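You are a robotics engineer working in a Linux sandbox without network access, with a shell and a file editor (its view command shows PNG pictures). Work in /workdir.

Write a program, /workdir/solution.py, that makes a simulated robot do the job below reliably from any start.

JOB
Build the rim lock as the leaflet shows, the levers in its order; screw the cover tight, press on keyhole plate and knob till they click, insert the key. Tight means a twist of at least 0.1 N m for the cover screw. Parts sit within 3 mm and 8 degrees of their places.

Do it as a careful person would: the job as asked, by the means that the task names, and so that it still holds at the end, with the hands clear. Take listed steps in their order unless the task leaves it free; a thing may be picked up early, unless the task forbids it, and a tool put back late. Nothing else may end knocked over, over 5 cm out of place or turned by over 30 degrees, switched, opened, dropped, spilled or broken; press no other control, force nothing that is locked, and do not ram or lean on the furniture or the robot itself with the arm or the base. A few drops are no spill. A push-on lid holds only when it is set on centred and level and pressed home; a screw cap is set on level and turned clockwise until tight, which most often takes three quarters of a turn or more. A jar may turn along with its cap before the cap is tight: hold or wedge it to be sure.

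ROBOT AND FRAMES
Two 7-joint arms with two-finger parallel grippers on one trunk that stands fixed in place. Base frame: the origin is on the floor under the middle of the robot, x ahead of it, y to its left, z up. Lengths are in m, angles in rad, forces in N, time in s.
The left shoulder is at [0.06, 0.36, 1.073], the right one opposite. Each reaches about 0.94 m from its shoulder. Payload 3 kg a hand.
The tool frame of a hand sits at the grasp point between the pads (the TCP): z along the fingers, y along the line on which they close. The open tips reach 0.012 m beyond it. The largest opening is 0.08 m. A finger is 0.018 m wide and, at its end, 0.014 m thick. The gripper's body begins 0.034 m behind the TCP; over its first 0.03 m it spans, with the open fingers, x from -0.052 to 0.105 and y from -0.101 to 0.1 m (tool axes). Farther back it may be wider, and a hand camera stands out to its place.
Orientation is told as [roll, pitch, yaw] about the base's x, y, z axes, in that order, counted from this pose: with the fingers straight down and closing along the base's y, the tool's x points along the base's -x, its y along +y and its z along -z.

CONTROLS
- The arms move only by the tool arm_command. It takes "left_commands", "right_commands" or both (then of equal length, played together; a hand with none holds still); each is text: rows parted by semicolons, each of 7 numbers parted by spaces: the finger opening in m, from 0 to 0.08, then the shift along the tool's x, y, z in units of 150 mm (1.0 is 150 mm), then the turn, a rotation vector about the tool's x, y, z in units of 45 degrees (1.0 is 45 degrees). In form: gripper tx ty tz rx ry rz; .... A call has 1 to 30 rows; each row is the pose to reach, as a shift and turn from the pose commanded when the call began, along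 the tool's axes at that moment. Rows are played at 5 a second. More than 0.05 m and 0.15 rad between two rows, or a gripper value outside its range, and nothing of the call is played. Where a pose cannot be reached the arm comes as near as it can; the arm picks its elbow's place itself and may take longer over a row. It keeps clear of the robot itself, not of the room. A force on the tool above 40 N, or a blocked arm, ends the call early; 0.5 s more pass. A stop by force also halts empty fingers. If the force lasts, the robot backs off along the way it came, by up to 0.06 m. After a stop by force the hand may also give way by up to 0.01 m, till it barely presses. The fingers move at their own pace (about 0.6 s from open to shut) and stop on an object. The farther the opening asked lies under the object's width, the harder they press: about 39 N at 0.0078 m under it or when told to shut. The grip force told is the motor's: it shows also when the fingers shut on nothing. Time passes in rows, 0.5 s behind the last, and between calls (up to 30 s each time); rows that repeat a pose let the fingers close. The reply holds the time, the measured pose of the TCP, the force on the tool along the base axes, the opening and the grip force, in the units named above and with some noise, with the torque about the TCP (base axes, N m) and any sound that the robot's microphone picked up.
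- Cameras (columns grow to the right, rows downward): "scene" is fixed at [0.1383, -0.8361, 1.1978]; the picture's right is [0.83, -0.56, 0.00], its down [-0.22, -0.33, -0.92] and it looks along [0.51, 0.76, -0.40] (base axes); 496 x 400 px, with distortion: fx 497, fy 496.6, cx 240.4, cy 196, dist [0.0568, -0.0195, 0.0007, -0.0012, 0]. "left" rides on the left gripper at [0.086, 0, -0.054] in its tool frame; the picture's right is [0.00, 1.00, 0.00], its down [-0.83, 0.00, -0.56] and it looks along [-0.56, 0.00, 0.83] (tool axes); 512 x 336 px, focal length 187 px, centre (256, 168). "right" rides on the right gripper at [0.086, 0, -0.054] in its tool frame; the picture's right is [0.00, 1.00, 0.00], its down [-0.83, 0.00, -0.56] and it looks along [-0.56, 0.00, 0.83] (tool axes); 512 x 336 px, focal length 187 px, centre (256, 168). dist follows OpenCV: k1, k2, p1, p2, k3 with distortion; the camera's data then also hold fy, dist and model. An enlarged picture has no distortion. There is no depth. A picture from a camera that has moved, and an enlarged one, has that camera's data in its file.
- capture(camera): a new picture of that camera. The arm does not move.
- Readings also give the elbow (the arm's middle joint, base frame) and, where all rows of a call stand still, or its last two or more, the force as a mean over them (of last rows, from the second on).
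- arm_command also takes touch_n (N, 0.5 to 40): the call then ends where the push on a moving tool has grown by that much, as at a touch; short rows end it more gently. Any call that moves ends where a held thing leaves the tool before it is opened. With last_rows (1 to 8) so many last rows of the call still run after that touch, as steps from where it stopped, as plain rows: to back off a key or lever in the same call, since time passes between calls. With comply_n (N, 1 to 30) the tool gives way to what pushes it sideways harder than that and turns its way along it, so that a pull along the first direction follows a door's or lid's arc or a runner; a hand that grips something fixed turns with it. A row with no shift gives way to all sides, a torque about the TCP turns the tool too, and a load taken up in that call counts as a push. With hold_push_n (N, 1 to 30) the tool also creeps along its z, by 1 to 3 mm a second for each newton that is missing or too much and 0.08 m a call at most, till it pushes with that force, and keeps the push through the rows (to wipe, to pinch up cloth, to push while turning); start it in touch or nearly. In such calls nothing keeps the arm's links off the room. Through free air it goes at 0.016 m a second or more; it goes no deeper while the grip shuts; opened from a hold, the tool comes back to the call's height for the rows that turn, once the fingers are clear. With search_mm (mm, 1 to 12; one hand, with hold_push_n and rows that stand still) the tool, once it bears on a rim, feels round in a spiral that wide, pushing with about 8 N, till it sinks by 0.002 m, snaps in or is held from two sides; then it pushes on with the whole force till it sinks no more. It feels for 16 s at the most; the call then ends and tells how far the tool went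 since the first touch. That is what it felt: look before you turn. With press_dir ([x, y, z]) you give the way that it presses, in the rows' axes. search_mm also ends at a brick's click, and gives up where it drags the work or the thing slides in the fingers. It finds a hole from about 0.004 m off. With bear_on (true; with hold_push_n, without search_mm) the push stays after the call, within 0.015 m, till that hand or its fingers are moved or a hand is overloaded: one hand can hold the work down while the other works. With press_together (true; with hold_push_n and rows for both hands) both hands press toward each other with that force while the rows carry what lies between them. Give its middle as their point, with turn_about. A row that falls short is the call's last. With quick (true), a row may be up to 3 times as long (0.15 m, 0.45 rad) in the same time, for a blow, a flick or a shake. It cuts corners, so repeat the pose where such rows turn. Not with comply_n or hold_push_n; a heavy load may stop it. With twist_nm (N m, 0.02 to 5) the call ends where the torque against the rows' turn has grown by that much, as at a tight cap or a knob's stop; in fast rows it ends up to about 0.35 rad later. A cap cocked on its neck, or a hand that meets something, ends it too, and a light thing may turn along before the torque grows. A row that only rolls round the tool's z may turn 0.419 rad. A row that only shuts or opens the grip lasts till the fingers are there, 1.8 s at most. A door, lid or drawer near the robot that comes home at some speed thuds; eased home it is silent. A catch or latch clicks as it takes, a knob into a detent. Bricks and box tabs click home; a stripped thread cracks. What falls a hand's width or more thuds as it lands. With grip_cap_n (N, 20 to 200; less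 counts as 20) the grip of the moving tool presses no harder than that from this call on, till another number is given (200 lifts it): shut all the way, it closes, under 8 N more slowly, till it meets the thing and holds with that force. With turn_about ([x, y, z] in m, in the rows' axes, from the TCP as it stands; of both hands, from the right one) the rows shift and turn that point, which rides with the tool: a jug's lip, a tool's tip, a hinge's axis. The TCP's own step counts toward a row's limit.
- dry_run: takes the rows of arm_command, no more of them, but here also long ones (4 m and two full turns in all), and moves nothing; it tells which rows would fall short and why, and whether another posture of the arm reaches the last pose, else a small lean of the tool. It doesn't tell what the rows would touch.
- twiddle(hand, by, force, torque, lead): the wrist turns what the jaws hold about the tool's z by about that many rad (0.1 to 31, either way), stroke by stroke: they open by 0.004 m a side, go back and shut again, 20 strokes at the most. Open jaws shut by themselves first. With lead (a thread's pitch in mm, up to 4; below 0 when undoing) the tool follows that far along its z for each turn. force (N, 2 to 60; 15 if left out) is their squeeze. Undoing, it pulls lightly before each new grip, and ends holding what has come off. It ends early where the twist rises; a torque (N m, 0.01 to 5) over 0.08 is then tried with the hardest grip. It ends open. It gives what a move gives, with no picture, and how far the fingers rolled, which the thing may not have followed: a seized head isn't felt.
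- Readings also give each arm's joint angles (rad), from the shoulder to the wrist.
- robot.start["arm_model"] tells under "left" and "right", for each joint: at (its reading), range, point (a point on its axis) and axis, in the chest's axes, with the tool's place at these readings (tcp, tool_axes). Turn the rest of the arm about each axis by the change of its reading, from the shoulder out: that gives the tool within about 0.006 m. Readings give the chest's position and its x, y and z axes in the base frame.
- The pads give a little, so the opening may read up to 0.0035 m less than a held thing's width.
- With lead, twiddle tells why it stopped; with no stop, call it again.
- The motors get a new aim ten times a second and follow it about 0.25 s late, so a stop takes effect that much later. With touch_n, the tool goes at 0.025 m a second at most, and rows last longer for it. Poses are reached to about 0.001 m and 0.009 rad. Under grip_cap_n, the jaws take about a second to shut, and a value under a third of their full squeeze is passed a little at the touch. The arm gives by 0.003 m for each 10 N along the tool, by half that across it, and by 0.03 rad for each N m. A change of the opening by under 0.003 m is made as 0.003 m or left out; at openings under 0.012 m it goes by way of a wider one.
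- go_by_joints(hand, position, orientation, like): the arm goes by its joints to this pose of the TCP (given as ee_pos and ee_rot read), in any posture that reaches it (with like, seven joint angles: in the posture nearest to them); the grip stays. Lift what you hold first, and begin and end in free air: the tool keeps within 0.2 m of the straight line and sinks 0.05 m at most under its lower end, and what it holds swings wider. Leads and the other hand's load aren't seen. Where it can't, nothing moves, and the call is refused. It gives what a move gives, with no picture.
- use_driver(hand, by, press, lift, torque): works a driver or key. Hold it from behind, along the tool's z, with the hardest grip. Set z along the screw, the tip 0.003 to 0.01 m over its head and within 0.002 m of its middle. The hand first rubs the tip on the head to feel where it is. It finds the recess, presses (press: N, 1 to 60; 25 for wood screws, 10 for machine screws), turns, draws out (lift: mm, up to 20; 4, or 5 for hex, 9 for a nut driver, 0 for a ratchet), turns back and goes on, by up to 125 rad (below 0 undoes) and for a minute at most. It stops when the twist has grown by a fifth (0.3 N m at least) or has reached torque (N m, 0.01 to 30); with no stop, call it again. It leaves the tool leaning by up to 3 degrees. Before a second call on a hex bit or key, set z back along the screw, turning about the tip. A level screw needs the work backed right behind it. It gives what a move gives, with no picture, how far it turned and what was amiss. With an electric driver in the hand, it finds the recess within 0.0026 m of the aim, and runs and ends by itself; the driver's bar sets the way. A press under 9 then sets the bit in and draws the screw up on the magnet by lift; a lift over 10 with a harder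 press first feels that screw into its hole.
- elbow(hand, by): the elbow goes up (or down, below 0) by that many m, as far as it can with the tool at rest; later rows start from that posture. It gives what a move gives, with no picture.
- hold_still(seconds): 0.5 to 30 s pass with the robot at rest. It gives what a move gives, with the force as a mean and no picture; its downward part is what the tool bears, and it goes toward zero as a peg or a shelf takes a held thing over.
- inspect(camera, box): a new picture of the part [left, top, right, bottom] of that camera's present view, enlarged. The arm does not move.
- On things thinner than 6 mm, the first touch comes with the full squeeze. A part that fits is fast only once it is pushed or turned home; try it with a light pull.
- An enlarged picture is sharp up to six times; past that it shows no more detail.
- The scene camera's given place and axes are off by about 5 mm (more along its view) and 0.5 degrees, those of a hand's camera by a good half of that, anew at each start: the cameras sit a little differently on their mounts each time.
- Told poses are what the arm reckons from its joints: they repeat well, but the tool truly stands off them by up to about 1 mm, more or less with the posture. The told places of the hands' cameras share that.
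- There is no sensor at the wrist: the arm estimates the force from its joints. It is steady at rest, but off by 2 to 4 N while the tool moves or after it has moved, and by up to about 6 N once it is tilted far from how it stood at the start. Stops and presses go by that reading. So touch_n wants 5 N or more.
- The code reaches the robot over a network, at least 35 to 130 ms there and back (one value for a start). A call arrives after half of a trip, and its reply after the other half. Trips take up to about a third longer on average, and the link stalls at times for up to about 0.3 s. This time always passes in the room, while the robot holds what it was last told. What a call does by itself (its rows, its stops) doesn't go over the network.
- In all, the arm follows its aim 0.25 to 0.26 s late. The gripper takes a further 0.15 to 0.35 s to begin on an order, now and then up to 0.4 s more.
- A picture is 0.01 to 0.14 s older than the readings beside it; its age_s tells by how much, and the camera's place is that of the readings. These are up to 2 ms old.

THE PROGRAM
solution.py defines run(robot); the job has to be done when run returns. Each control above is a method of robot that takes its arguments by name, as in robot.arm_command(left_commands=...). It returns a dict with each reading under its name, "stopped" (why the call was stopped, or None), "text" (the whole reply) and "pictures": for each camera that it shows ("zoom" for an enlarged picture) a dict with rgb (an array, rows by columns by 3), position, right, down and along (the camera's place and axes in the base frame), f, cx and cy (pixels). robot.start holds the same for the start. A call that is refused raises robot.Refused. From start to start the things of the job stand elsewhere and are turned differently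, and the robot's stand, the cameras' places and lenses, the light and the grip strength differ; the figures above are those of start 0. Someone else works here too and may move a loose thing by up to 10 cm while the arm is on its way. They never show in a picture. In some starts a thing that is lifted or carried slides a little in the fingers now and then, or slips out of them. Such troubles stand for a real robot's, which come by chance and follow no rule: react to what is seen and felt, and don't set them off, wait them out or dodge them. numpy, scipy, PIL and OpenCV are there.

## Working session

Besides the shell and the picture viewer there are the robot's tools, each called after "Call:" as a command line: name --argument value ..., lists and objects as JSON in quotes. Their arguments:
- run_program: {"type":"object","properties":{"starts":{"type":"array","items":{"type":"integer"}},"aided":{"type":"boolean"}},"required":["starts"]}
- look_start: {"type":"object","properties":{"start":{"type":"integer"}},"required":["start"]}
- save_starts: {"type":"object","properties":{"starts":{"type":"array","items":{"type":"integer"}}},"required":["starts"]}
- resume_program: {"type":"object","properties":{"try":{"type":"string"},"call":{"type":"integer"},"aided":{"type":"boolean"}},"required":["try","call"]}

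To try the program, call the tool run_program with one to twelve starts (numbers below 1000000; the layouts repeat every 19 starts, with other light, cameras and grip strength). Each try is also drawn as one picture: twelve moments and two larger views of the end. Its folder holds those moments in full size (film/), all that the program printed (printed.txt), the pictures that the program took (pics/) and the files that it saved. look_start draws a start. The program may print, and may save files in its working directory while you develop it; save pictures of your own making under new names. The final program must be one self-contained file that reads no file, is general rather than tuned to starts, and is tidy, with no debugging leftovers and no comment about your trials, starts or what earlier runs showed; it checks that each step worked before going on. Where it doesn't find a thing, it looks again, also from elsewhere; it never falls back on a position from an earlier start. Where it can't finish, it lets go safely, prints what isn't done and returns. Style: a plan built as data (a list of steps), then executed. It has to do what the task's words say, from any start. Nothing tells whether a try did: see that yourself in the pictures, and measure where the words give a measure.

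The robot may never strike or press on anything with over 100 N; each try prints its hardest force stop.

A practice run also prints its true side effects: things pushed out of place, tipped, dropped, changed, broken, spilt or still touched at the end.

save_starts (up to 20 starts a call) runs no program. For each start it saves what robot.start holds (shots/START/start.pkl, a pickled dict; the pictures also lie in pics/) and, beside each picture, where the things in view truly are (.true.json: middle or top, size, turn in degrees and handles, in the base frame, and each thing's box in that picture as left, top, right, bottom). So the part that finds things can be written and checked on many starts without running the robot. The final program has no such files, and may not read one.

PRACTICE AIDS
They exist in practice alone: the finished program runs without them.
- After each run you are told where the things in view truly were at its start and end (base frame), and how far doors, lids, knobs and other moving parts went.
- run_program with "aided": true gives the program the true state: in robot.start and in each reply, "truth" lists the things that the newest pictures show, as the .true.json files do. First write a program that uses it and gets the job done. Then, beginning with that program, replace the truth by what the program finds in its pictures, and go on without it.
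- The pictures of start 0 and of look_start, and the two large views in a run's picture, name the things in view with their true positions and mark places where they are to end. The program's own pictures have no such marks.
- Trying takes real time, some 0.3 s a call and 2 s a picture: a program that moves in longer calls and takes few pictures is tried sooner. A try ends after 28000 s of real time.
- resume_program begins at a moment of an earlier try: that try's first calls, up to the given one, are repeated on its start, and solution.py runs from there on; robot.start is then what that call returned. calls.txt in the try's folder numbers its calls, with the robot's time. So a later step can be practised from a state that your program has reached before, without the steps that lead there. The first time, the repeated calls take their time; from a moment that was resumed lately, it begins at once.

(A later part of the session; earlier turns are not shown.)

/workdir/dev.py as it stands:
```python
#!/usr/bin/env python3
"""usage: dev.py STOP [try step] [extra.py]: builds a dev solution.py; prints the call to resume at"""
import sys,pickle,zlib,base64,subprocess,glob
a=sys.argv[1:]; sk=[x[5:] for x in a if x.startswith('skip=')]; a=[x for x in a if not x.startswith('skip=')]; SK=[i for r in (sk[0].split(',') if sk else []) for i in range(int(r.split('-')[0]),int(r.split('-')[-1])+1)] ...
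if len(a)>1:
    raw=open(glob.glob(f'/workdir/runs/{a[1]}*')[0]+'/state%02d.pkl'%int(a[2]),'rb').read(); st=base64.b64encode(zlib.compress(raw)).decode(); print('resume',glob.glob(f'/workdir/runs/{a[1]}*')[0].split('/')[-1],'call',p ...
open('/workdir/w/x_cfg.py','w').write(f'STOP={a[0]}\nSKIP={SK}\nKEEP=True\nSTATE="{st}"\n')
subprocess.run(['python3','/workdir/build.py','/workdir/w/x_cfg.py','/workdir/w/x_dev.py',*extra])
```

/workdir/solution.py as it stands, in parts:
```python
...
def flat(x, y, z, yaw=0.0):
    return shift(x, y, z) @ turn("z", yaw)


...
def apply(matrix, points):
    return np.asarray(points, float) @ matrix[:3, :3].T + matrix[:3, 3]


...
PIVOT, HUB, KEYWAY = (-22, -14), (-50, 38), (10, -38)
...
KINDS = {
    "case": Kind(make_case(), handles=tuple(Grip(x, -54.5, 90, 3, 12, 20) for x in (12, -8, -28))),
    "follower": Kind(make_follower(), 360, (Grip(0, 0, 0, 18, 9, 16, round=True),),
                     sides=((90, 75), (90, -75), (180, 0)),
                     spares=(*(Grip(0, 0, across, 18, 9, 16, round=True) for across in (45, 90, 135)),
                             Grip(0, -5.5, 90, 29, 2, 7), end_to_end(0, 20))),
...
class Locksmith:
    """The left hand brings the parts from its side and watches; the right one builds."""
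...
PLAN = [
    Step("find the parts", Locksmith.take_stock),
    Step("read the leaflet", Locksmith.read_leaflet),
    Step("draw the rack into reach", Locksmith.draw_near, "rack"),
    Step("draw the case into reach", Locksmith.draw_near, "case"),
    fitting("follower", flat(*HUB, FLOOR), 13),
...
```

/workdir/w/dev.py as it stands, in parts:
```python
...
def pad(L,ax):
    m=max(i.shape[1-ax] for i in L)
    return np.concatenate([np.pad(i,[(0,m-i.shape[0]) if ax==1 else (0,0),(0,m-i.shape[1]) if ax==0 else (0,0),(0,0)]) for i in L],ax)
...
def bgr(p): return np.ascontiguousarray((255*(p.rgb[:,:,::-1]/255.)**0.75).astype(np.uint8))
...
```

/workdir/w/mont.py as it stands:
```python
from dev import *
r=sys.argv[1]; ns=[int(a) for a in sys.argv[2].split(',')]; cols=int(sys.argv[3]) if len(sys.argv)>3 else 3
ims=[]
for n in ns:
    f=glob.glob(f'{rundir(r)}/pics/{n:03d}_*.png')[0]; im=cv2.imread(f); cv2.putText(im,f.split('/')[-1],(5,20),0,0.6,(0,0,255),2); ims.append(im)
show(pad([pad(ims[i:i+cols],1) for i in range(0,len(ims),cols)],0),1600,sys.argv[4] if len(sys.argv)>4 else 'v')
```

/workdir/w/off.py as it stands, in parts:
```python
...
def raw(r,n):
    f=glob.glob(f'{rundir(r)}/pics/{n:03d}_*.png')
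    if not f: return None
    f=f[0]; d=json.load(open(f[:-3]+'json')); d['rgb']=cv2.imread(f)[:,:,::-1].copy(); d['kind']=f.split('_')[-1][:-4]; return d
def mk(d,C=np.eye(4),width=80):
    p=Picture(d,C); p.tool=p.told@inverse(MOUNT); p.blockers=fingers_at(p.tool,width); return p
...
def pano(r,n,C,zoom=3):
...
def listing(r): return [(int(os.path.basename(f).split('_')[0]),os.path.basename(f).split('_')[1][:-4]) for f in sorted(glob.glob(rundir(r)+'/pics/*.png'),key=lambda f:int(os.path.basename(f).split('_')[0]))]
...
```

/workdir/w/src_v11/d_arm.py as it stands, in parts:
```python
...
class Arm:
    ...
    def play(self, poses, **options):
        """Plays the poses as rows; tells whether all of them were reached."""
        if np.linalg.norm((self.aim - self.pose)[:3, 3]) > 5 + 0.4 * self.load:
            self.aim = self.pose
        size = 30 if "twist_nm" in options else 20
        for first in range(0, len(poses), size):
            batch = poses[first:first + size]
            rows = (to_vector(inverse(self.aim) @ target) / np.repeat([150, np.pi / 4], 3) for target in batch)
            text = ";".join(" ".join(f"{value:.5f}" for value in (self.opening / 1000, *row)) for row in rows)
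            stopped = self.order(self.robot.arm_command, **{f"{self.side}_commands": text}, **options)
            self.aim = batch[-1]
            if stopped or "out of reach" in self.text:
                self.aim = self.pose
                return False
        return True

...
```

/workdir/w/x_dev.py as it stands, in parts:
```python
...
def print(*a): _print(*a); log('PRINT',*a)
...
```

Call:
run_program --starts '[112,113,114,115,116,117]'

```text
start 112: the program ran to its end; ended at 412 s after 261 calls; force stops 0; side effects: none; picture: runs/048_start112/film.png
truly, at the start (base frame, m): rim lock case middle [0.77, -0.092, 0.758], turned -91.0 degrees; dead bolt middle [0.845, 0.121, 0.75], turned -55.0 degrees; red lever middle [0.678, 0.123, 0.757], turned -78.0 degrees; yellow lever middle [0.714, 0.236, 0.757], turned -78.0 degrees; green lever middle [0.621, 0.111, 0.757], turned -78.0 degrees; blue lever middle [0.657, 0.224, 0.757], turned -78.0 degrees; white lever middle [0.735, 0.134, 0.757], turned -78.0 degrees; bevelled latch middle [0.85, 0.248, 0.749], turned -83.0 degrees; brass follower middle [0.814, 0.337, 0.75], turned -110.0 degrees; copper link middle [0.819, -0.275, 0.758], turned -90.0 degrees; snib slide middle [0.863, -0.305, 0.758], turned -90.0 degrees; black lock cover middle [0.798, -0.466, 0.746], turned -60.0 degrees; square spindle middle [0.697, -0.239, 0.773], turned -90.0 degrees; brass rose middle [0.604, 0.214, 0.752], turned -78.0 degrees; long door key middle [0.699, -0.311, 0.786], turned -90.0 degrees; cover screw middle [0.637, -0.311, 0.756], turned -90.0 degrees
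truly, at the end (base frame, m): rim lock case middle [0.753, -0.107, 0.758], turned -87.0 degrees; dead bolt middle [0.652, -0.007, 0.755], turned -4.0 degrees; red lever middle [0.678, 0.123, 0.757], turned -78.0 degrees; yellow lever middle [0.714, 0.236, 0.757], turned -78.0 degrees; green lever middle [0.621, 0.111, 0.757], turned -78.0 degrees; blue lever middle [0.657, 0.224, 0.757], turned -78.0 degrees; white lever middle [0.735, 0.134, 0.757], turned -78.0 degrees; bevelled latch middle [0.779, -0.143, 0.755], turned -87.0 degrees; brass follower middle [0.783, -0.055, 0.756], turned -87.0 degrees; latch spring middle [0.774, -0.077, 0.75], turned 93.0 degrees; copper link middle [0.787, -0.277, 0.758], turned -90.0 degrees; snib slide middle [0.808, -0.129, 0.756], turned -87.0 degrees; black lock cover middle [0.798, -0.466, 0.746], turned -60.0 degrees; square spindle middle [0.665, -0.242, 0.773], turned -90.0 degrees; brass rose middle [0.604, 0.214, 0.752], turned -78.0 degrees; long door key middle [0.667, -0.315, 0.786], turned -90.0 degrees
fit the bolt: the bolt met something as it was laid down
fit the bolt: the bolt met something as it was laid down
fit the bolt: the bolt met something as it was laid down
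fit the bolt: the bolt met something as it was laid down
fit the bolt: the bolt met something as it was laid down
fit the bolt: the bolt met something as it was laid down
fit the bolt: the bolt met something as it was laid down
fit the bolt: the bolt met something as it was laid down
while standing back: the bolt met something as it was laid down
Not done: fit the bolt; fit the link; fit lever 1; fit lever 2; fit lever 3; fit lever 4; fit lever 5; fit the cover; fit the first screw; fit the second screw; run the first screw in; run the second screw in; tighten the first screw; tighten the second screw; put the screwdriver back; fit the spindle; fit the keyhole plate; press the keyhole plate till it clicks; fit the rose; fit the key; fit the knob; press the knob till it clicks

start 113: the program ran to its end; ended at 1708 s after 1010 calls; force stops 1, the hardest at 40 N; side effects: none; picture: runs/048_start113/film.png
truly, at the start (base frame, m): rim lock case middle [0.796, -0.062, 0.758], turned -93.0 degrees; dead bolt middle [0.84, 0.128, 0.75], turned -75.0 degrees; red lever middle [0.669, 0.156, 0.757], turned -93.0 degrees; yellow lever middle [0.732, 0.257, 0.757], turned -93.0 degrees; green lever middle [0.611, 0.159, 0.757], turned -93.0 degrees; blue lever middle [0.674, 0.26, 0.757], turned -93.0 degrees; white lever middle [0.727, 0.154, 0.757], turned -93.0 degrees; bevelled latch middle [0.938, 0.28, 0.749], turned -110.0 degrees; brass follower middle [0.812, 0.372, 0.75], turned -70.0 degrees; latch spring middle [0.866, -0.249, 0.759], turned -90.0 degrees; copper link middle [0.822, -0.276, 0.758], turned -90.0 degrees; snib slide middle [0.867, -0.305, 0.758], turned -90.0 degrees; black lock cover middle [0.736, -0.449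, 0.746], turned -51.0 degrees; square spindle middle [0.7, -0.24, 0.773], turned -90.0 degrees; brass rose middle [0.62, 0.263, 0.752], turned -93.0 degrees; long door key middle [0.703, -0.312, 0.786], turned -90.0 degrees
truly, at the end (base frame, m): rim lock case middle [0.756, -0.078, 0.758], turned -91.0 degrees; dead bolt middle [0.742, -0.096, 0.756], turned -91.0 degrees; red lever middle [0.743, -0.083, 0.75], turned -91.0 degrees; yellow lever middle [0.743, -0.083, 0.753], turned -91.0 degrees; green lever middle [0.743, -0.083, 0.756], turned -91.0 degrees; blue lever middle [0.742, -0.083, 0.759], turned -92.0 degrees; white lever middle [0.743, -0.083, 0.762], turned -91.0 degrees; bevelled latch middle [0.78, -0.116, 0.755], turned -92.0 degrees; brass follower middle [0.79, -0.029, 0.756], turned -90.0 degrees; black lock cover middle [0.756, -0.078, 0.773], turned -92.0 degrees; square spindle middle [0.796, -0.029, 0.771], turned 90.0 degrees; brass rose middle [0.796, -0.029, 0.773], turned 41.0 degrees; long door key middle [0.718, -0.087, 0.781], turned -91.0 degrees; cover screw middle [0.718, -0.015, 0.765], turned -125.0 degrees; cover screw middle [0.714, -0.129, 0.765], turned -96.0 degrees; keyhole plate middle [0.715, -0.087, 0.772], turned -92.0 degrees
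fit the bolt: the bolt is not where it was
fit lever 2: the yellow lever slipped out of the left hand
fit lever 2: the yellow lever slipped out of the right hand
The rim lock is built.

start 114: the program ran to its end; ended at 1573 s after 942 calls; force stops 1, the hardest at 40 N; side effects: none; picture: runs/048_start114/film.png
truly, at the start (base frame, m): rim lock case middle [0.783, -0.074, 0.758], turned -69.0 degrees; dead bolt middle [0.858, 0.135, 0.75], turned -96.0 degrees; red lever middle [0.678, 0.149, 0.757], turned -101.0 degrees; yellow lever middle [0.755, 0.239, 0.757], turned -101.0 degrees; green lever middle [0.621, 0.16, 0.757], turned -101.0 degrees; blue lever middle [0.698, 0.251, 0.757], turned -101.0 degrees; white lever middle [0.735, 0.137, 0.757], turned -101.0 degrees; bevelled latch middle [0.845, 0.304, 0.749], turned -95.0 degrees; brass follower middle [0.657, 0.389, 0.75], turned -71.0 degrees; latch spring middle [0.83, -0.258, 0.759], turned -92.0 degrees; copper link middle [0.785, -0.282, 0.758], turned -92.0 degrees; snib slide middle [0.828, -0.314, 0.758], turned -92.0 degrees; black lock cover middle [0.698, -0.454, 0.746], turned -82.0 degrees; square spindle middle [0.664, -0.242, 0.773], turned -92.0 degrees; brass rose middle [0.646, 0.261, 0.752], turned -101.0 degrees; long door key middle [0.664, -0.315, 0.786], turned -92.0 degrees
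truly, at the end (base frame, m): rim lock case middle [0.741, -0.091, 0.758], turned -70.0 degrees; dead bolt middle [0.733, -0.113, 0.756], turned -70.0 degrees; green lever middle [0.729, -0.1, 0.756], turned -70.0 degrees; blue lever middle [0.729, -0.1, 0.759], turned -70.0 degrees; white lever middle [0.729, -0.1, 0.762], turned -70.0 degrees; bevelled latch middle [0.777, -0.118, 0.755], turned -71.0 degrees; brass follower middle [0.755, -0.033, 0.756], turned -70.0 degrees; copper link middle [0.752, -0.057, 0.756], turned -70.0 degrees; snib slide middle [0.801, -0.097, 0.756], turned -70.0 degrees; black lock cover middle [0.74, -0.091, 0.773], turned -71.0 degrees; square spindle middle [0.76, -0.031, 0.771], turned -70.0 degrees; brass rose middle [0.76, -0.031, 0.773], turned -81.0 degrees; long door key middle [0.706, -0.113, 0.781], turned -70.0 degrees; cover screw middle [0.682, -0.046, 0.765], turned -94.0 degrees; cover screw middle [0.72, -0.154, 0.765], turned -100.0 degrees; keyhole plate middle [0.705, -0.114, 0.772], turned -71.0 degrees
fit lever 5: the white lever slipped out of the left hand
The rim lock is built.

start 115: the program ran to its end; ended at 1565 s after 947 calls; force stops 2, the hardest at 40 N; side effects: none; picture: runs/048_start115/film.png
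truly, at the start (base frame, m): rim lock case middle [0.776, -0.053, 0.758], turned -98.0 degrees; dead bolt middle [0.883, 0.146, 0.75], turned -90.0 degrees; red lever middle [0.692, 0.163, 0.757], turned -84.0 degrees; yellow lever middle [0.74, 0.272, 0.757], turned -84.0 degrees; green lever middle [0.635, 0.157, 0.757], turned -84.0 degrees; blue lever middle [0.682, 0.267, 0.757], turned -84.0 degrees; white lever middle [0.75, 0.169, 0.757], turned -84.0 degrees; bevelled latch middle [0.838, 0.286, 0.749], turned -107.0 degrees; brass follower middle [0.694, 0.355, 0.75], turned -78.0 degrees; latch spring middle [0.839, -0.237, 0.759], turned -88.0 degrees; copper link middle [0.796, -0.265, 0.758], turned -88.0 degrees; snib slide middle [0.841, -0.293, 0.758], turned -88.0 degrees; black lock cover middle [0.838, -0.444, 0.746], turned -75.0 degrees; square spindle middle [0.672, -0.234, 0.773], turned -88.0 degrees; brass rose middle [0.628, 0.261, 0.752], turned -84.0 degrees; long door key middle [0.677, -0.306, 0.786], turned -88.0 degrees
truly, at the end (base frame, m): rim lock case middle [0.744, -0.066, 0.758], turned -98.0 degrees; dead bolt middle [0.727, -0.082, 0.756], turned -98.0 degrees; red lever middle [0.73, -0.069, 0.75], turned -98.0 degrees; yellow lever middle [0.73, -0.069, 0.753], turned -98.0 degrees; green lever middle [0.73, -0.069, 0.756], turned -98.0 degrees; blue lever middle [0.73, -0.069, 0.759], turned -98.0 degrees; white lever middle [0.73, -0.069, 0.762], turned -98.0 degrees; bevelled latch middle [0.763, -0.106, 0.755], turned -99.0 degrees; brass follower middle [0.784, -0.021, 0.756], turned -98.0 degrees; latch spring middle [0.77, -0.041, 0.75], turned -99.0 degrees; copper link middle [0.771, -0.04, 0.756],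 turned -98.0 degrees; snib slide middle [0.794, -0.1, 0.756], turned -98.0 degrees; black lock cover middle [0.744, -0.066, 0.773], turned -98.0 degrees; brass rose middle [0.789, -0.022, 0.773], turned 43.0 degrees; long door key middle [0.703, -0.07, 0.781], turned -98.0 degrees; cover screw middle [0.713, 0.001, 0.765], turned -162.0 degrees
fit lever 3: the green lever did not go into its place
The rim lock is built.

start 116: the program ran to its end; ended at 1575 s after 919 calls; force stops 3, the hardest at 40 N; side effects: none; picture: runs/048_start116/film.png
truly, at the start (base frame, m): rim lock case middle [0.799, -0.084, 0.758], turned -80.0 degrees; dead bolt middle [0.84, 0.127, 0.75], turned -102.0 degrees; red lever middle [0.673, 0.142, 0.757], turned -101.0 degrees; yellow lever middle [0.75, 0.233, 0.757], turned -101.0 degrees; green lever middle [0.616, 0.154, 0.757], turned -101.0 degrees; blue lever middle [0.694, 0.244, 0.757], turned -101.0 degrees; white lever middle [0.73, 0.131, 0.757], turned -101.0 degrees; bevelled latch middle [0.916, 0.222, 0.749], turned -80.0 degrees; brass follower middle [0.809, 0.383, 0.75], turned -62.0 degrees; latch spring middle [0.862, -0.264, 0.759], turned -92.0 degrees; copper link middle [0.817, -0.288, 0.758], turned -92.0 degrees; snib slide middle [0.86, -0.32, 0.758], turned -92.0 degrees; black lock cover middle [0.691, -0.456, 0.746], turned -102.0 degrees; square spindle middle [0.696, -0.248, 0.773], turned -92.0 degrees; brass rose middle [0.641, 0.255, 0.752], turned -101.0 degrees; long door key middle [0.696, -0.32, 0.786], turned -92.0 degrees
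truly, at the end (base frame, m): rim lock case middle [0.757, -0.097, 0.758], turned -81.0 degrees; dead bolt middle [0.746, -0.117, 0.756], turned -81.0 degrees; red lever middle [0.743, -0.104, 0.75], turned -81.0 degrees; yellow lever middle [0.743, -0.104, 0.753], turned -81.0 degrees; green lever middle [0.743, -0.104, 0.756], turned -81.0 degrees; blue lever middle [0.744, -0.104, 0.759], turned -81.0 degrees; white lever middle [0.744, -0.104, 0.762], turned -81.0 degrees; bevelled latch middle [0.787, -0.129, 0.755], turned -81.0 degrees; brass follower middle [0.781, -0.042, 0.756], turned -82.0 degrees; latch spring middle [0.774, -0.065, 0.75], turned -81.0 degrees; copper link middle [0.774, -0.064, 0.756], turned -79.0 degrees; snib slide middle [0.815, -0.113, 0.756], turned -81.0 degrees; black lock cover middle [0.757, -0.097, 0.773], turned -81.0 degrees; brass rose middle [0.787, -0.042, 0.773], turned -107.0 degrees; long door key middle [0.719, -0.113, 0.781], turned -80.0 degrees; cover screw middle [0.707, -0.042, 0.765], turned -84.0 degrees
The rim lock is built.

start 117: the program ran to its end; ended at 1635 s after 954 calls; force stops 1, the hardest at 40 N; side effects: none; picture: runs/048_start117/film.png
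truly, at the start (base frame, m): rim lock case middle [0.796, -0.085, 0.758], turned -98.0 degrees; dead bolt middle [0.892, 0.138, 0.75], turned -83.0 degrees; red lever middle [0.691, 0.138, 0.757], turned -94.0 degrees; yellow lever middle [0.757, 0.237, 0.757], turned -94.0 degrees; green lever middle [0.634, 0.142, 0.757], turned -94.0 degrees; blue lever middle [0.699, 0.241, 0.757], turned -94.0 degrees; white lever middle [0.749, 0.133, 0.757], turned -94.0 degrees; bevelled latch middle [0.823, 0.235, 0.749], turned -86.0 degrees; brass follower middle [0.742, 0.399, 0.75], turned -116.0 degrees; latch spring middle [0.868, -0.252, 0.759], turned -91.0 degrees; copper link middle [0.824, -0.277, 0.758], turned -91.0 degrees; snib slide middle [0.867, -0.308, 0.758], turned -91.0 degrees; black lock cover middle [0.825, -0.431, 0.746], turned -93.0 degrees; square spindle middle [0.703, -0.238, 0.773], turned -91.0 degrees; brass rose middle [0.645, 0.245, 0.752], turned -94.0 degrees; long door key middle [0.703, -0.31, 0.786], turned -91.0 degrees
truly, at the end (base frame, m): rim lock case middle [0.757, -0.099, 0.758], turned -97.0 degrees; dead bolt middle [0.741, -0.116, 0.756], turned -97.0 degrees; red lever middle [0.743, -0.102, 0.75], turned -97.0 degrees; yellow lever middle [0.743, -0.103, 0.753], turned -98.0 degrees; green lever middle [0.743, -0.102, 0.756], turned -98.0 degrees; blue lever middle [0.743, -0.103, 0.759], turned -97.0 degrees; white lever middle [0.743, -0.103, 0.762], turned -97.0 degrees; bevelled latch middle [0.777, -0.139, 0.755], turned -98.0 degrees; brass follower middle [0.796, -0.054, 0.756], turned -97.0 degrees; latch spring middle [0.783, -0.074, 0.75], turned -97.0 degrees; copper link middle [0.784, -0.073,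 0.756], turned -97.0 degrees; snib slide middle [0.808, -0.132, 0.756], turned -97.0 degrees; black lock cover middle [0.758, -0.099, 0.773], turned -98.0 degrees; brass rose middle [0.802, -0.055, 0.773], turned -85.0 degrees; long door key middle [0.717, -0.104, 0.781], turned -98.0 degrees; cover screw middle [0.726, -0.033, 0.765], turned -173.0 degrees
fit the follower: the fingers did not shut on the follower
fit the cover: the cover slipped out of the right hand
The rim lock is built.
```

```bash
cd /workdir/w; python3 -c "
from off import *
print(listing('048_start112')[-22:])"; tail -n 75 ../runs/048_start112/calls.txt | tr '\n' ';' | sed 's/arm_command/a/g'; ls -la --time-style=full-iso ../runs/048_start11*/printed.txt; python3 -c "
from off import *
import os
L=[n for n,k in listing('048_start112')][-6:]
os.system('python3 mont.py 048_start112 %s 3 v1'%','.join(map(str,L)))"; ls ../runs/048_start112/film
```

```text
[(185, 'zoom'), (186, 'zoom'), (187, 'zoom'), (192, 'zoom'), (200, 'zoom'), (201, 'zoom'), (202, 'zoom'), (203, 'zoom'), (210, 'zoom'), (211, 'zoom'), (212, 'zoom'), (213, 'zoom'), (218, 'zoom'), (228, 'zoom'), (229, 'zoom'), (230, 'zoom'), (231, 'zoom'), (243, 'zoom'), (244, 'zoom'), (245, 'zoom'), (246, 'zoom'), (253, 'zoom')]
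187 291.4 s a;188 293.8 s a;189 295.1 s a;190 299.3 s a;191 304.0 s a;192 307.4 s a;193 309.2 s a;194 313.3 s a;195 313.4 s inspect;196 313.5 s inspect;197 314.2 s inspect;198 314.3 s inspect;199 316.9 s a;200 318.1 s a;201 319.4 s a;202 320.6 s a;203 321.8 s a;204 323.0 s a;205 325.5 s a;206 326.3 s a;207 327.6 s a;208 329.2 s a;209 329.3 s inspect;210 329.4 s inspect;211 330.2 s inspect;212 330.3 s inspect;213 336.0 s a;214 337.5 s a;215 340.4 s a;216 341.9 s a;217 345.1 s a;218 345.2 s inspect;219 346.7 s a;220 349.1 s a;221 350.3 s a;222 353.1 s a;223 355.2 s a;224 356.6 s a;225 357.6 s a;226 359.6 s a;227 361.0 s a;228 362.3 s a;229 363.3 s a;230 365.2 s a;231 366.4 s a;232 367.7 s a;233 368.7 s a;234 370.7 s a;235 372.0 s a;236 373.3 s a;237 374.3 s a;238 376.2 s a;239 377.6 s a;240 379.0 s a;241 380.0 s a;242 381.9 s a;243 383.1 s a;244 384.5 s a;245 385.5 s a;246 387.4 s a;247 388.9 s a;248 390.2 s a;249 391.3 s a;250 393.2 s a;251 394.6 s a;252 395.9 s a;253 397.0 s a;254 398.9 s a;255 400.3 s a;256 401.6 s a;257 402.6 s a;258 403.8 s a;259 405.4 s a;260 410.3 s a;261 411.5 s a;-rw-r--r-- 1 agent agent 958 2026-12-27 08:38:05.026140026 +0000 ../runs/048_start112/printed.txt
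-rw-r--r-- 1 agent agent 185 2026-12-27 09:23:06.466349399 +0000 ../runs/048_start113/printed.txt
-rw-r--r-- 1 agent agent  81 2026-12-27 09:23:54.586347343 +0000 ../runs/048_start114/printed.txt
-rw-r--r-- 1 agent agent  78 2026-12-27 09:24:31.610345761 +0000 ../runs/048_start115/printed.txt
-rw-r--r-- 1 agent agent  23 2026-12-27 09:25:43.374342696 +0000 ../runs/048_start116/printed.txt
-rw-r--r-- 1 agent agent 137 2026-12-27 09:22:08.638351869 +0000 ../runs/048_start117/printed.txt
00_0s.png
01_28s.png
02_50s.png
03_75s.png
04_97s.png
05_126s.png
06_147s.png
07_189s.png
08_228s.png
09_286s.png
10_337s.png
11_412s.png
```

View /workdir/runs/048_start112/film.png

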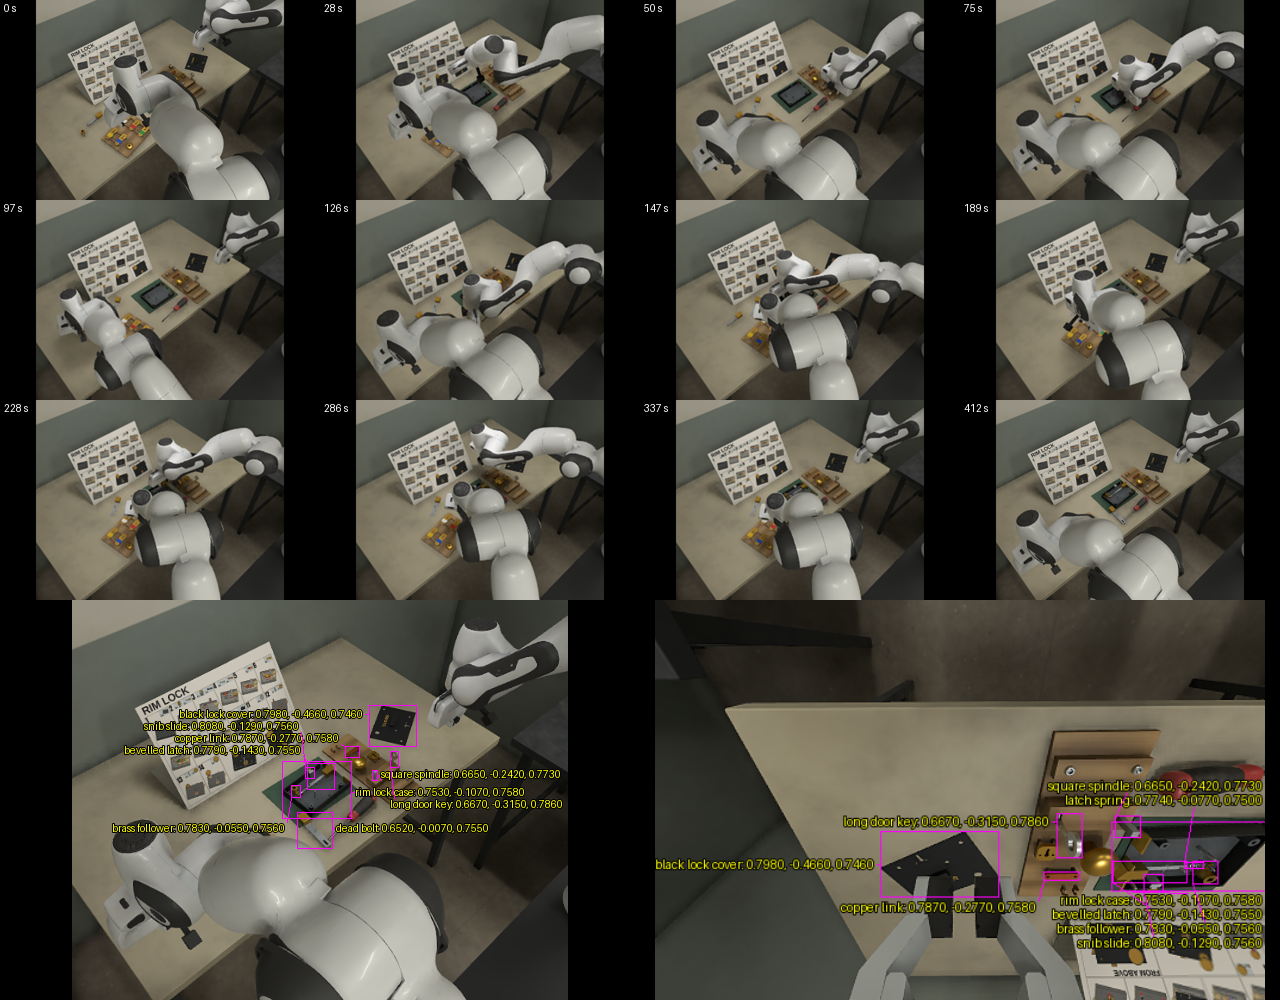

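View /workdir/w/v1.png

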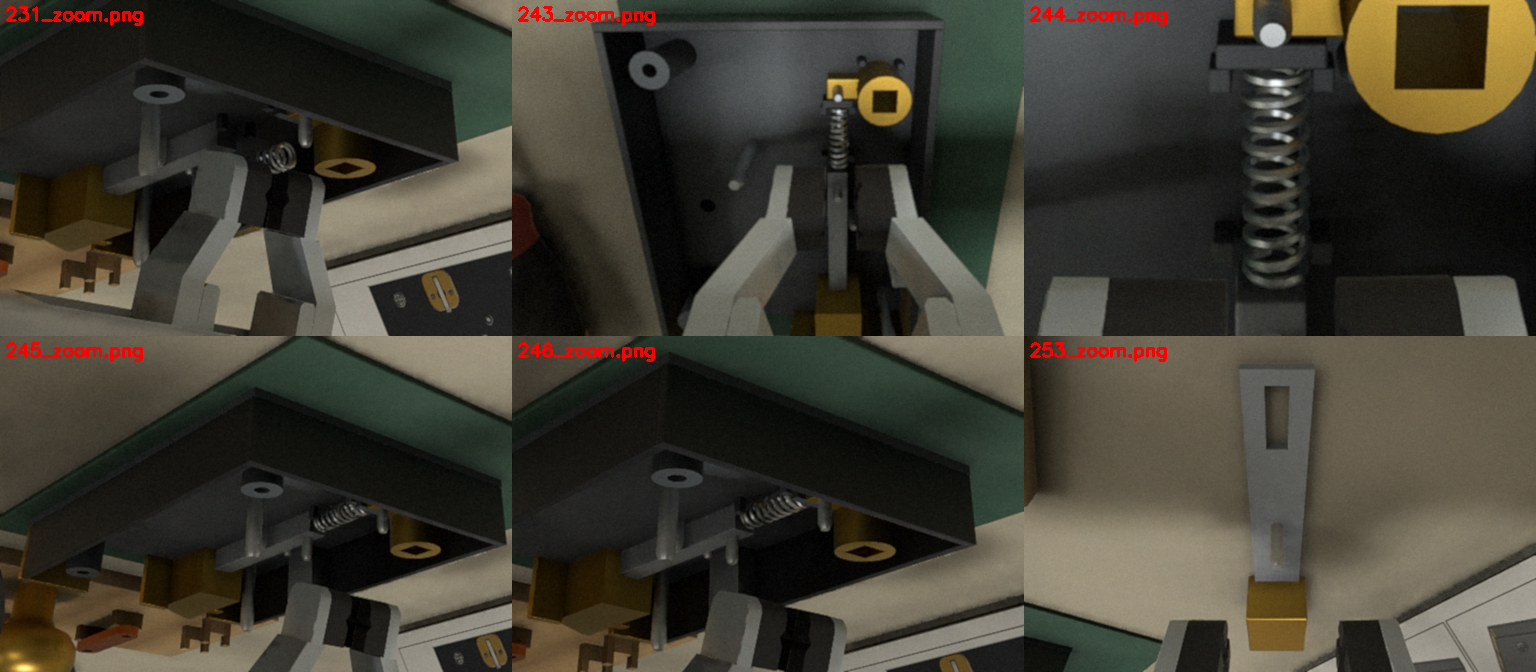

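```bash
cd /workdir/w; cat > fin.py <<'E'
from off import *
rows=[]
for s in range(113,118):
    r=f'048_start{s}'; L=listing(r)
    n=[k for k,kind in L if kind=='right' and k>2][1]
    lf=bgr(pano(r,n,np.eye(4)))[::-1,::-1]; lf=cv2.resize(lf,(520,340),interpolation=cv2.INTER_AREA)
    z=[k for k,kind in L if kind=='zoom'][-4:]
    ims=[cv2.resize(bgr(mk(raw(r,k))),(420,276)) for k in (z[0],z[2])]
    im=pad([lf]+ims,1); cv2.putText(im,str(s),(5,25),0,0.8,(0,0,255),2); rows.append(im)
cv2.imwrite('v1.png',pad(rows,0))
ims=[cv2.imread(f'/workdir/runs/048_start{s}/film/'+sorted(os.listdir(f'/workdir/runs/048_start{s}/film'))[-1]) for s in range(112,118)]
ims=[cv2.resize(i[60:300,140:440],None,fx=1.75,fy=1.75,interpolation=cv2.INTER_CUBIC) for i in ims]
cv2.imwrite('v2.png',pad([pad(ims[:3],1),pad(ims[3:],1)],0))
P={113:[(756,-78,-91),(742,-96),(743,-83),(780,-116),(790,-29),(756,-78),(796,-29),(718,-87)],
114:[(741,-91,-70),(733,-113),(729,-100),(777,-118),(755,-33),(740,-91),(760,-31),(706,-113)],
115:[(744,-66,-98),(727,-82),(730,-69),(763,-106),(784,-21),(744,-66),(789,-22),(703,-70)],
116:[(757,-97,-81),(746,-117),(743,-104),(787,-129),(781,-42),(757,-97),(787,-42),(719,-113)],
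117:[(757,-99,-97),(741,-116),(743,-102),(777,-139),(796,-54),(758,-99),(802,-55),(717,-104)]}
seats={s.arguments[0]:s.arguments[1].pose for s in PLAN if s.skill is Locksmith.fit}; seats['red lever']=flat(*PIVOT,6)
names=['bolt','red lever','latch','follower','cover','rose','key']
for s,(c,*ps) in P.items():
    C=flat(c[0],c[1],0,c[2])
    print(s,{n:round(float(np.linalg.norm(apply(C@seats[n],KINDS[n].shape.middle)[:2]-p)),1) for n,p in zip(names,ps)})
E
python3 fin.py; cd ..; cmp solution.py runs/048_start113/solution.py && echo same file
```

```text
113 {'bolt': 0.3, 'red lever': 1.1, 'latch': 0.3, 'follower': 0.8, 'cover': 0.0, 'rose': 1.2, 'key': 0.4}
114 {'bolt': 1.1, 'red lever': 0.7, 'latch': 0.2, 'follower': 0.6, 'cover': 1.0, 'rose': 0.4, 'key': 2.7}
115 {'bolt': 0.6, 'red lever': 0.6, 'latch': 0.7, 'follower': 0.9, 'cover': 0.0, 'rose': 0.5, 'key': 2.1}
116 {'bolt': 0.2, 'red lever': 1.0, 'latch': 1.4, 'follower': 0.6, 'cover': 0.0, 'rose': 0.4, 'key': 2.0}
117 {'bolt': 0.7, 'red lever': 0.6, 'latch': 0.5, 'follower': 0.9, 'cover': 1.0, 'rose': 1.6, 'key': 1.1}
same file
```

View /workdir/w/v1.png

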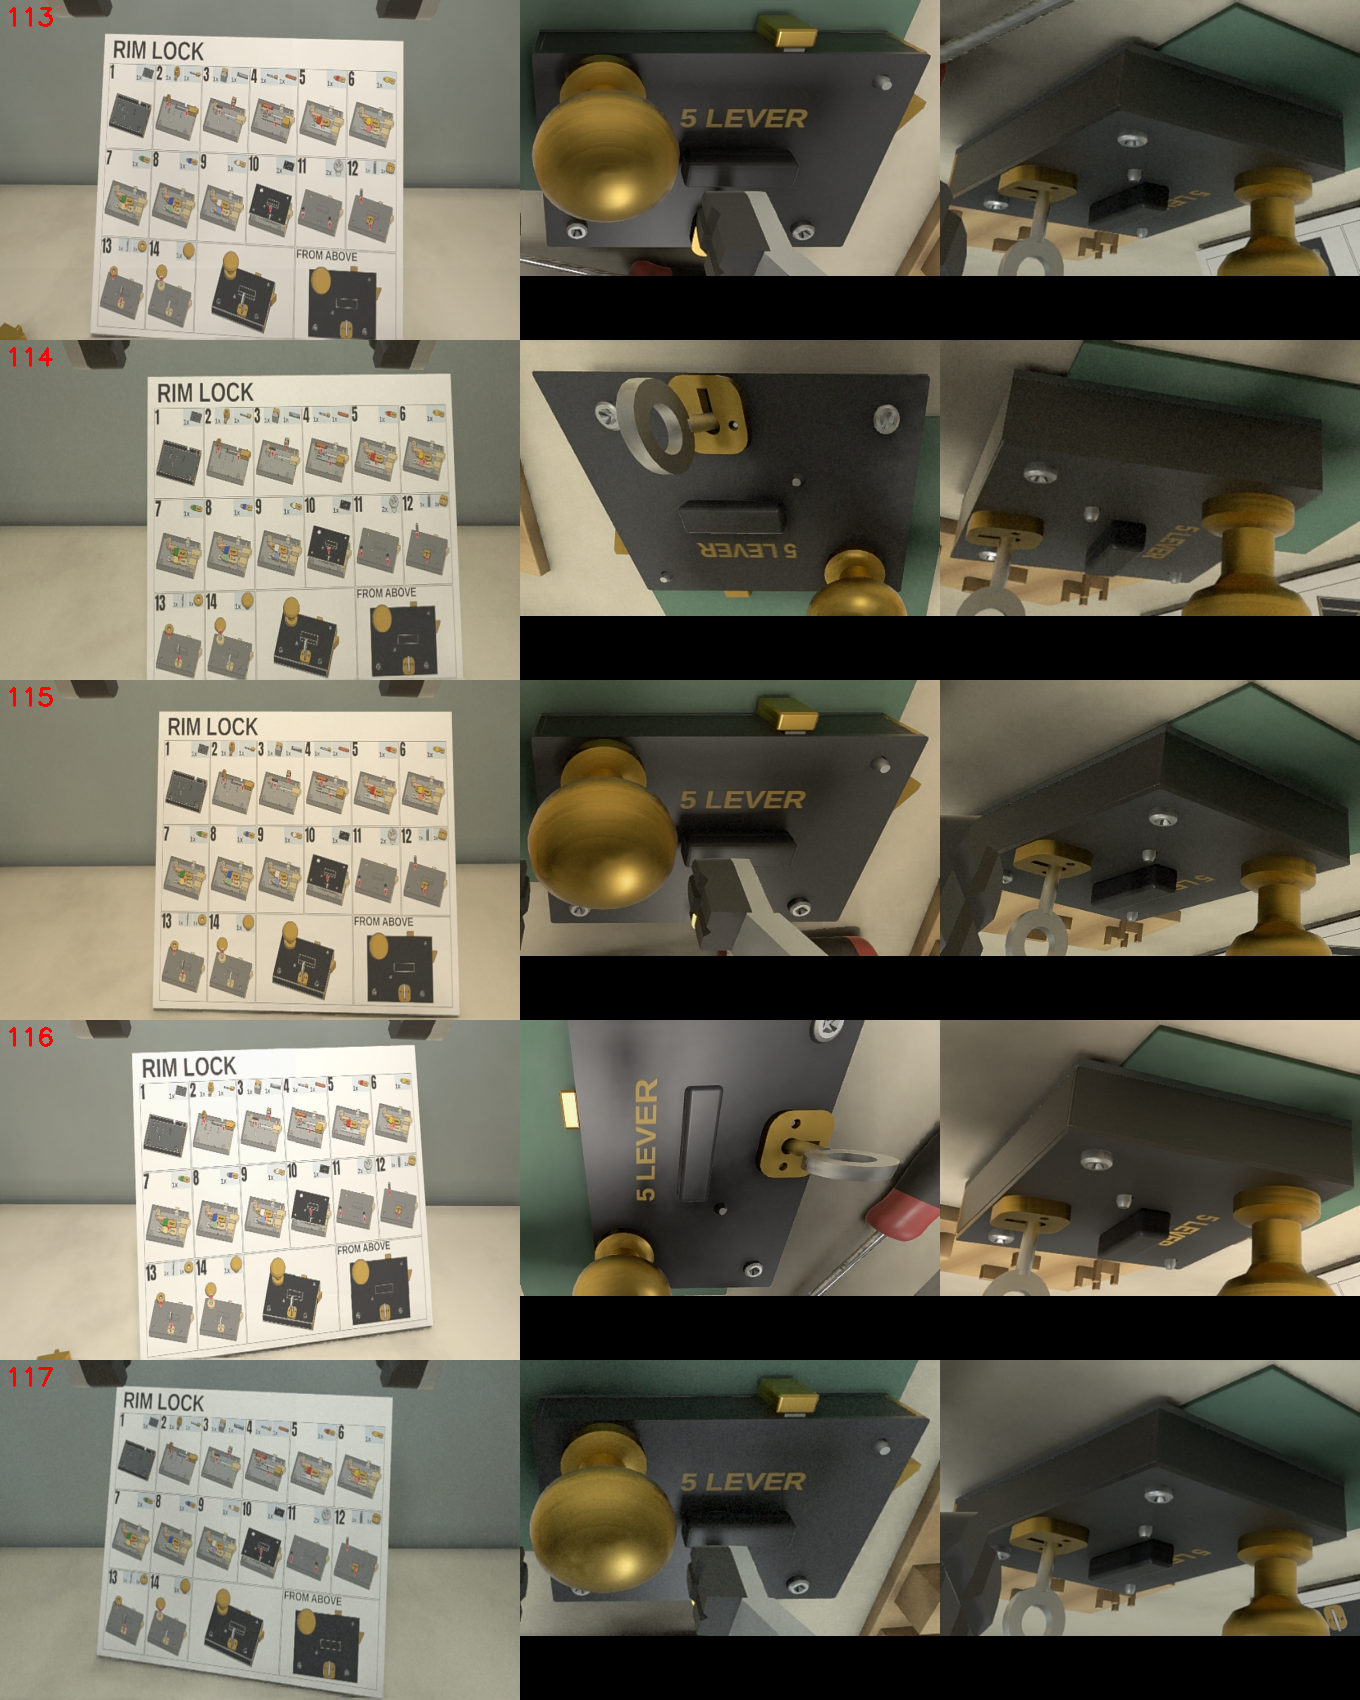

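View /workdir/w/v2.png

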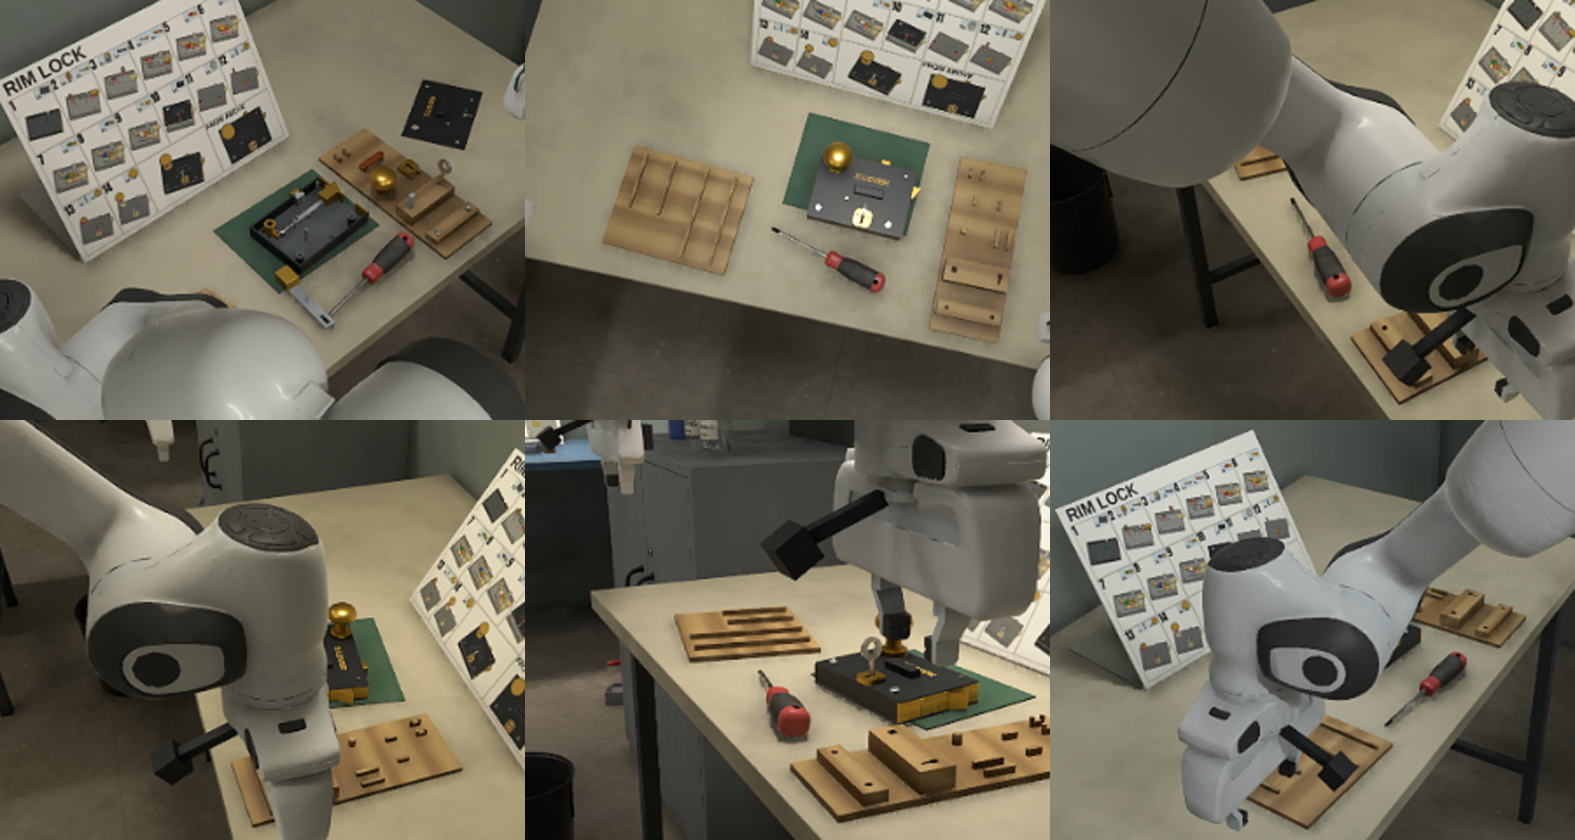

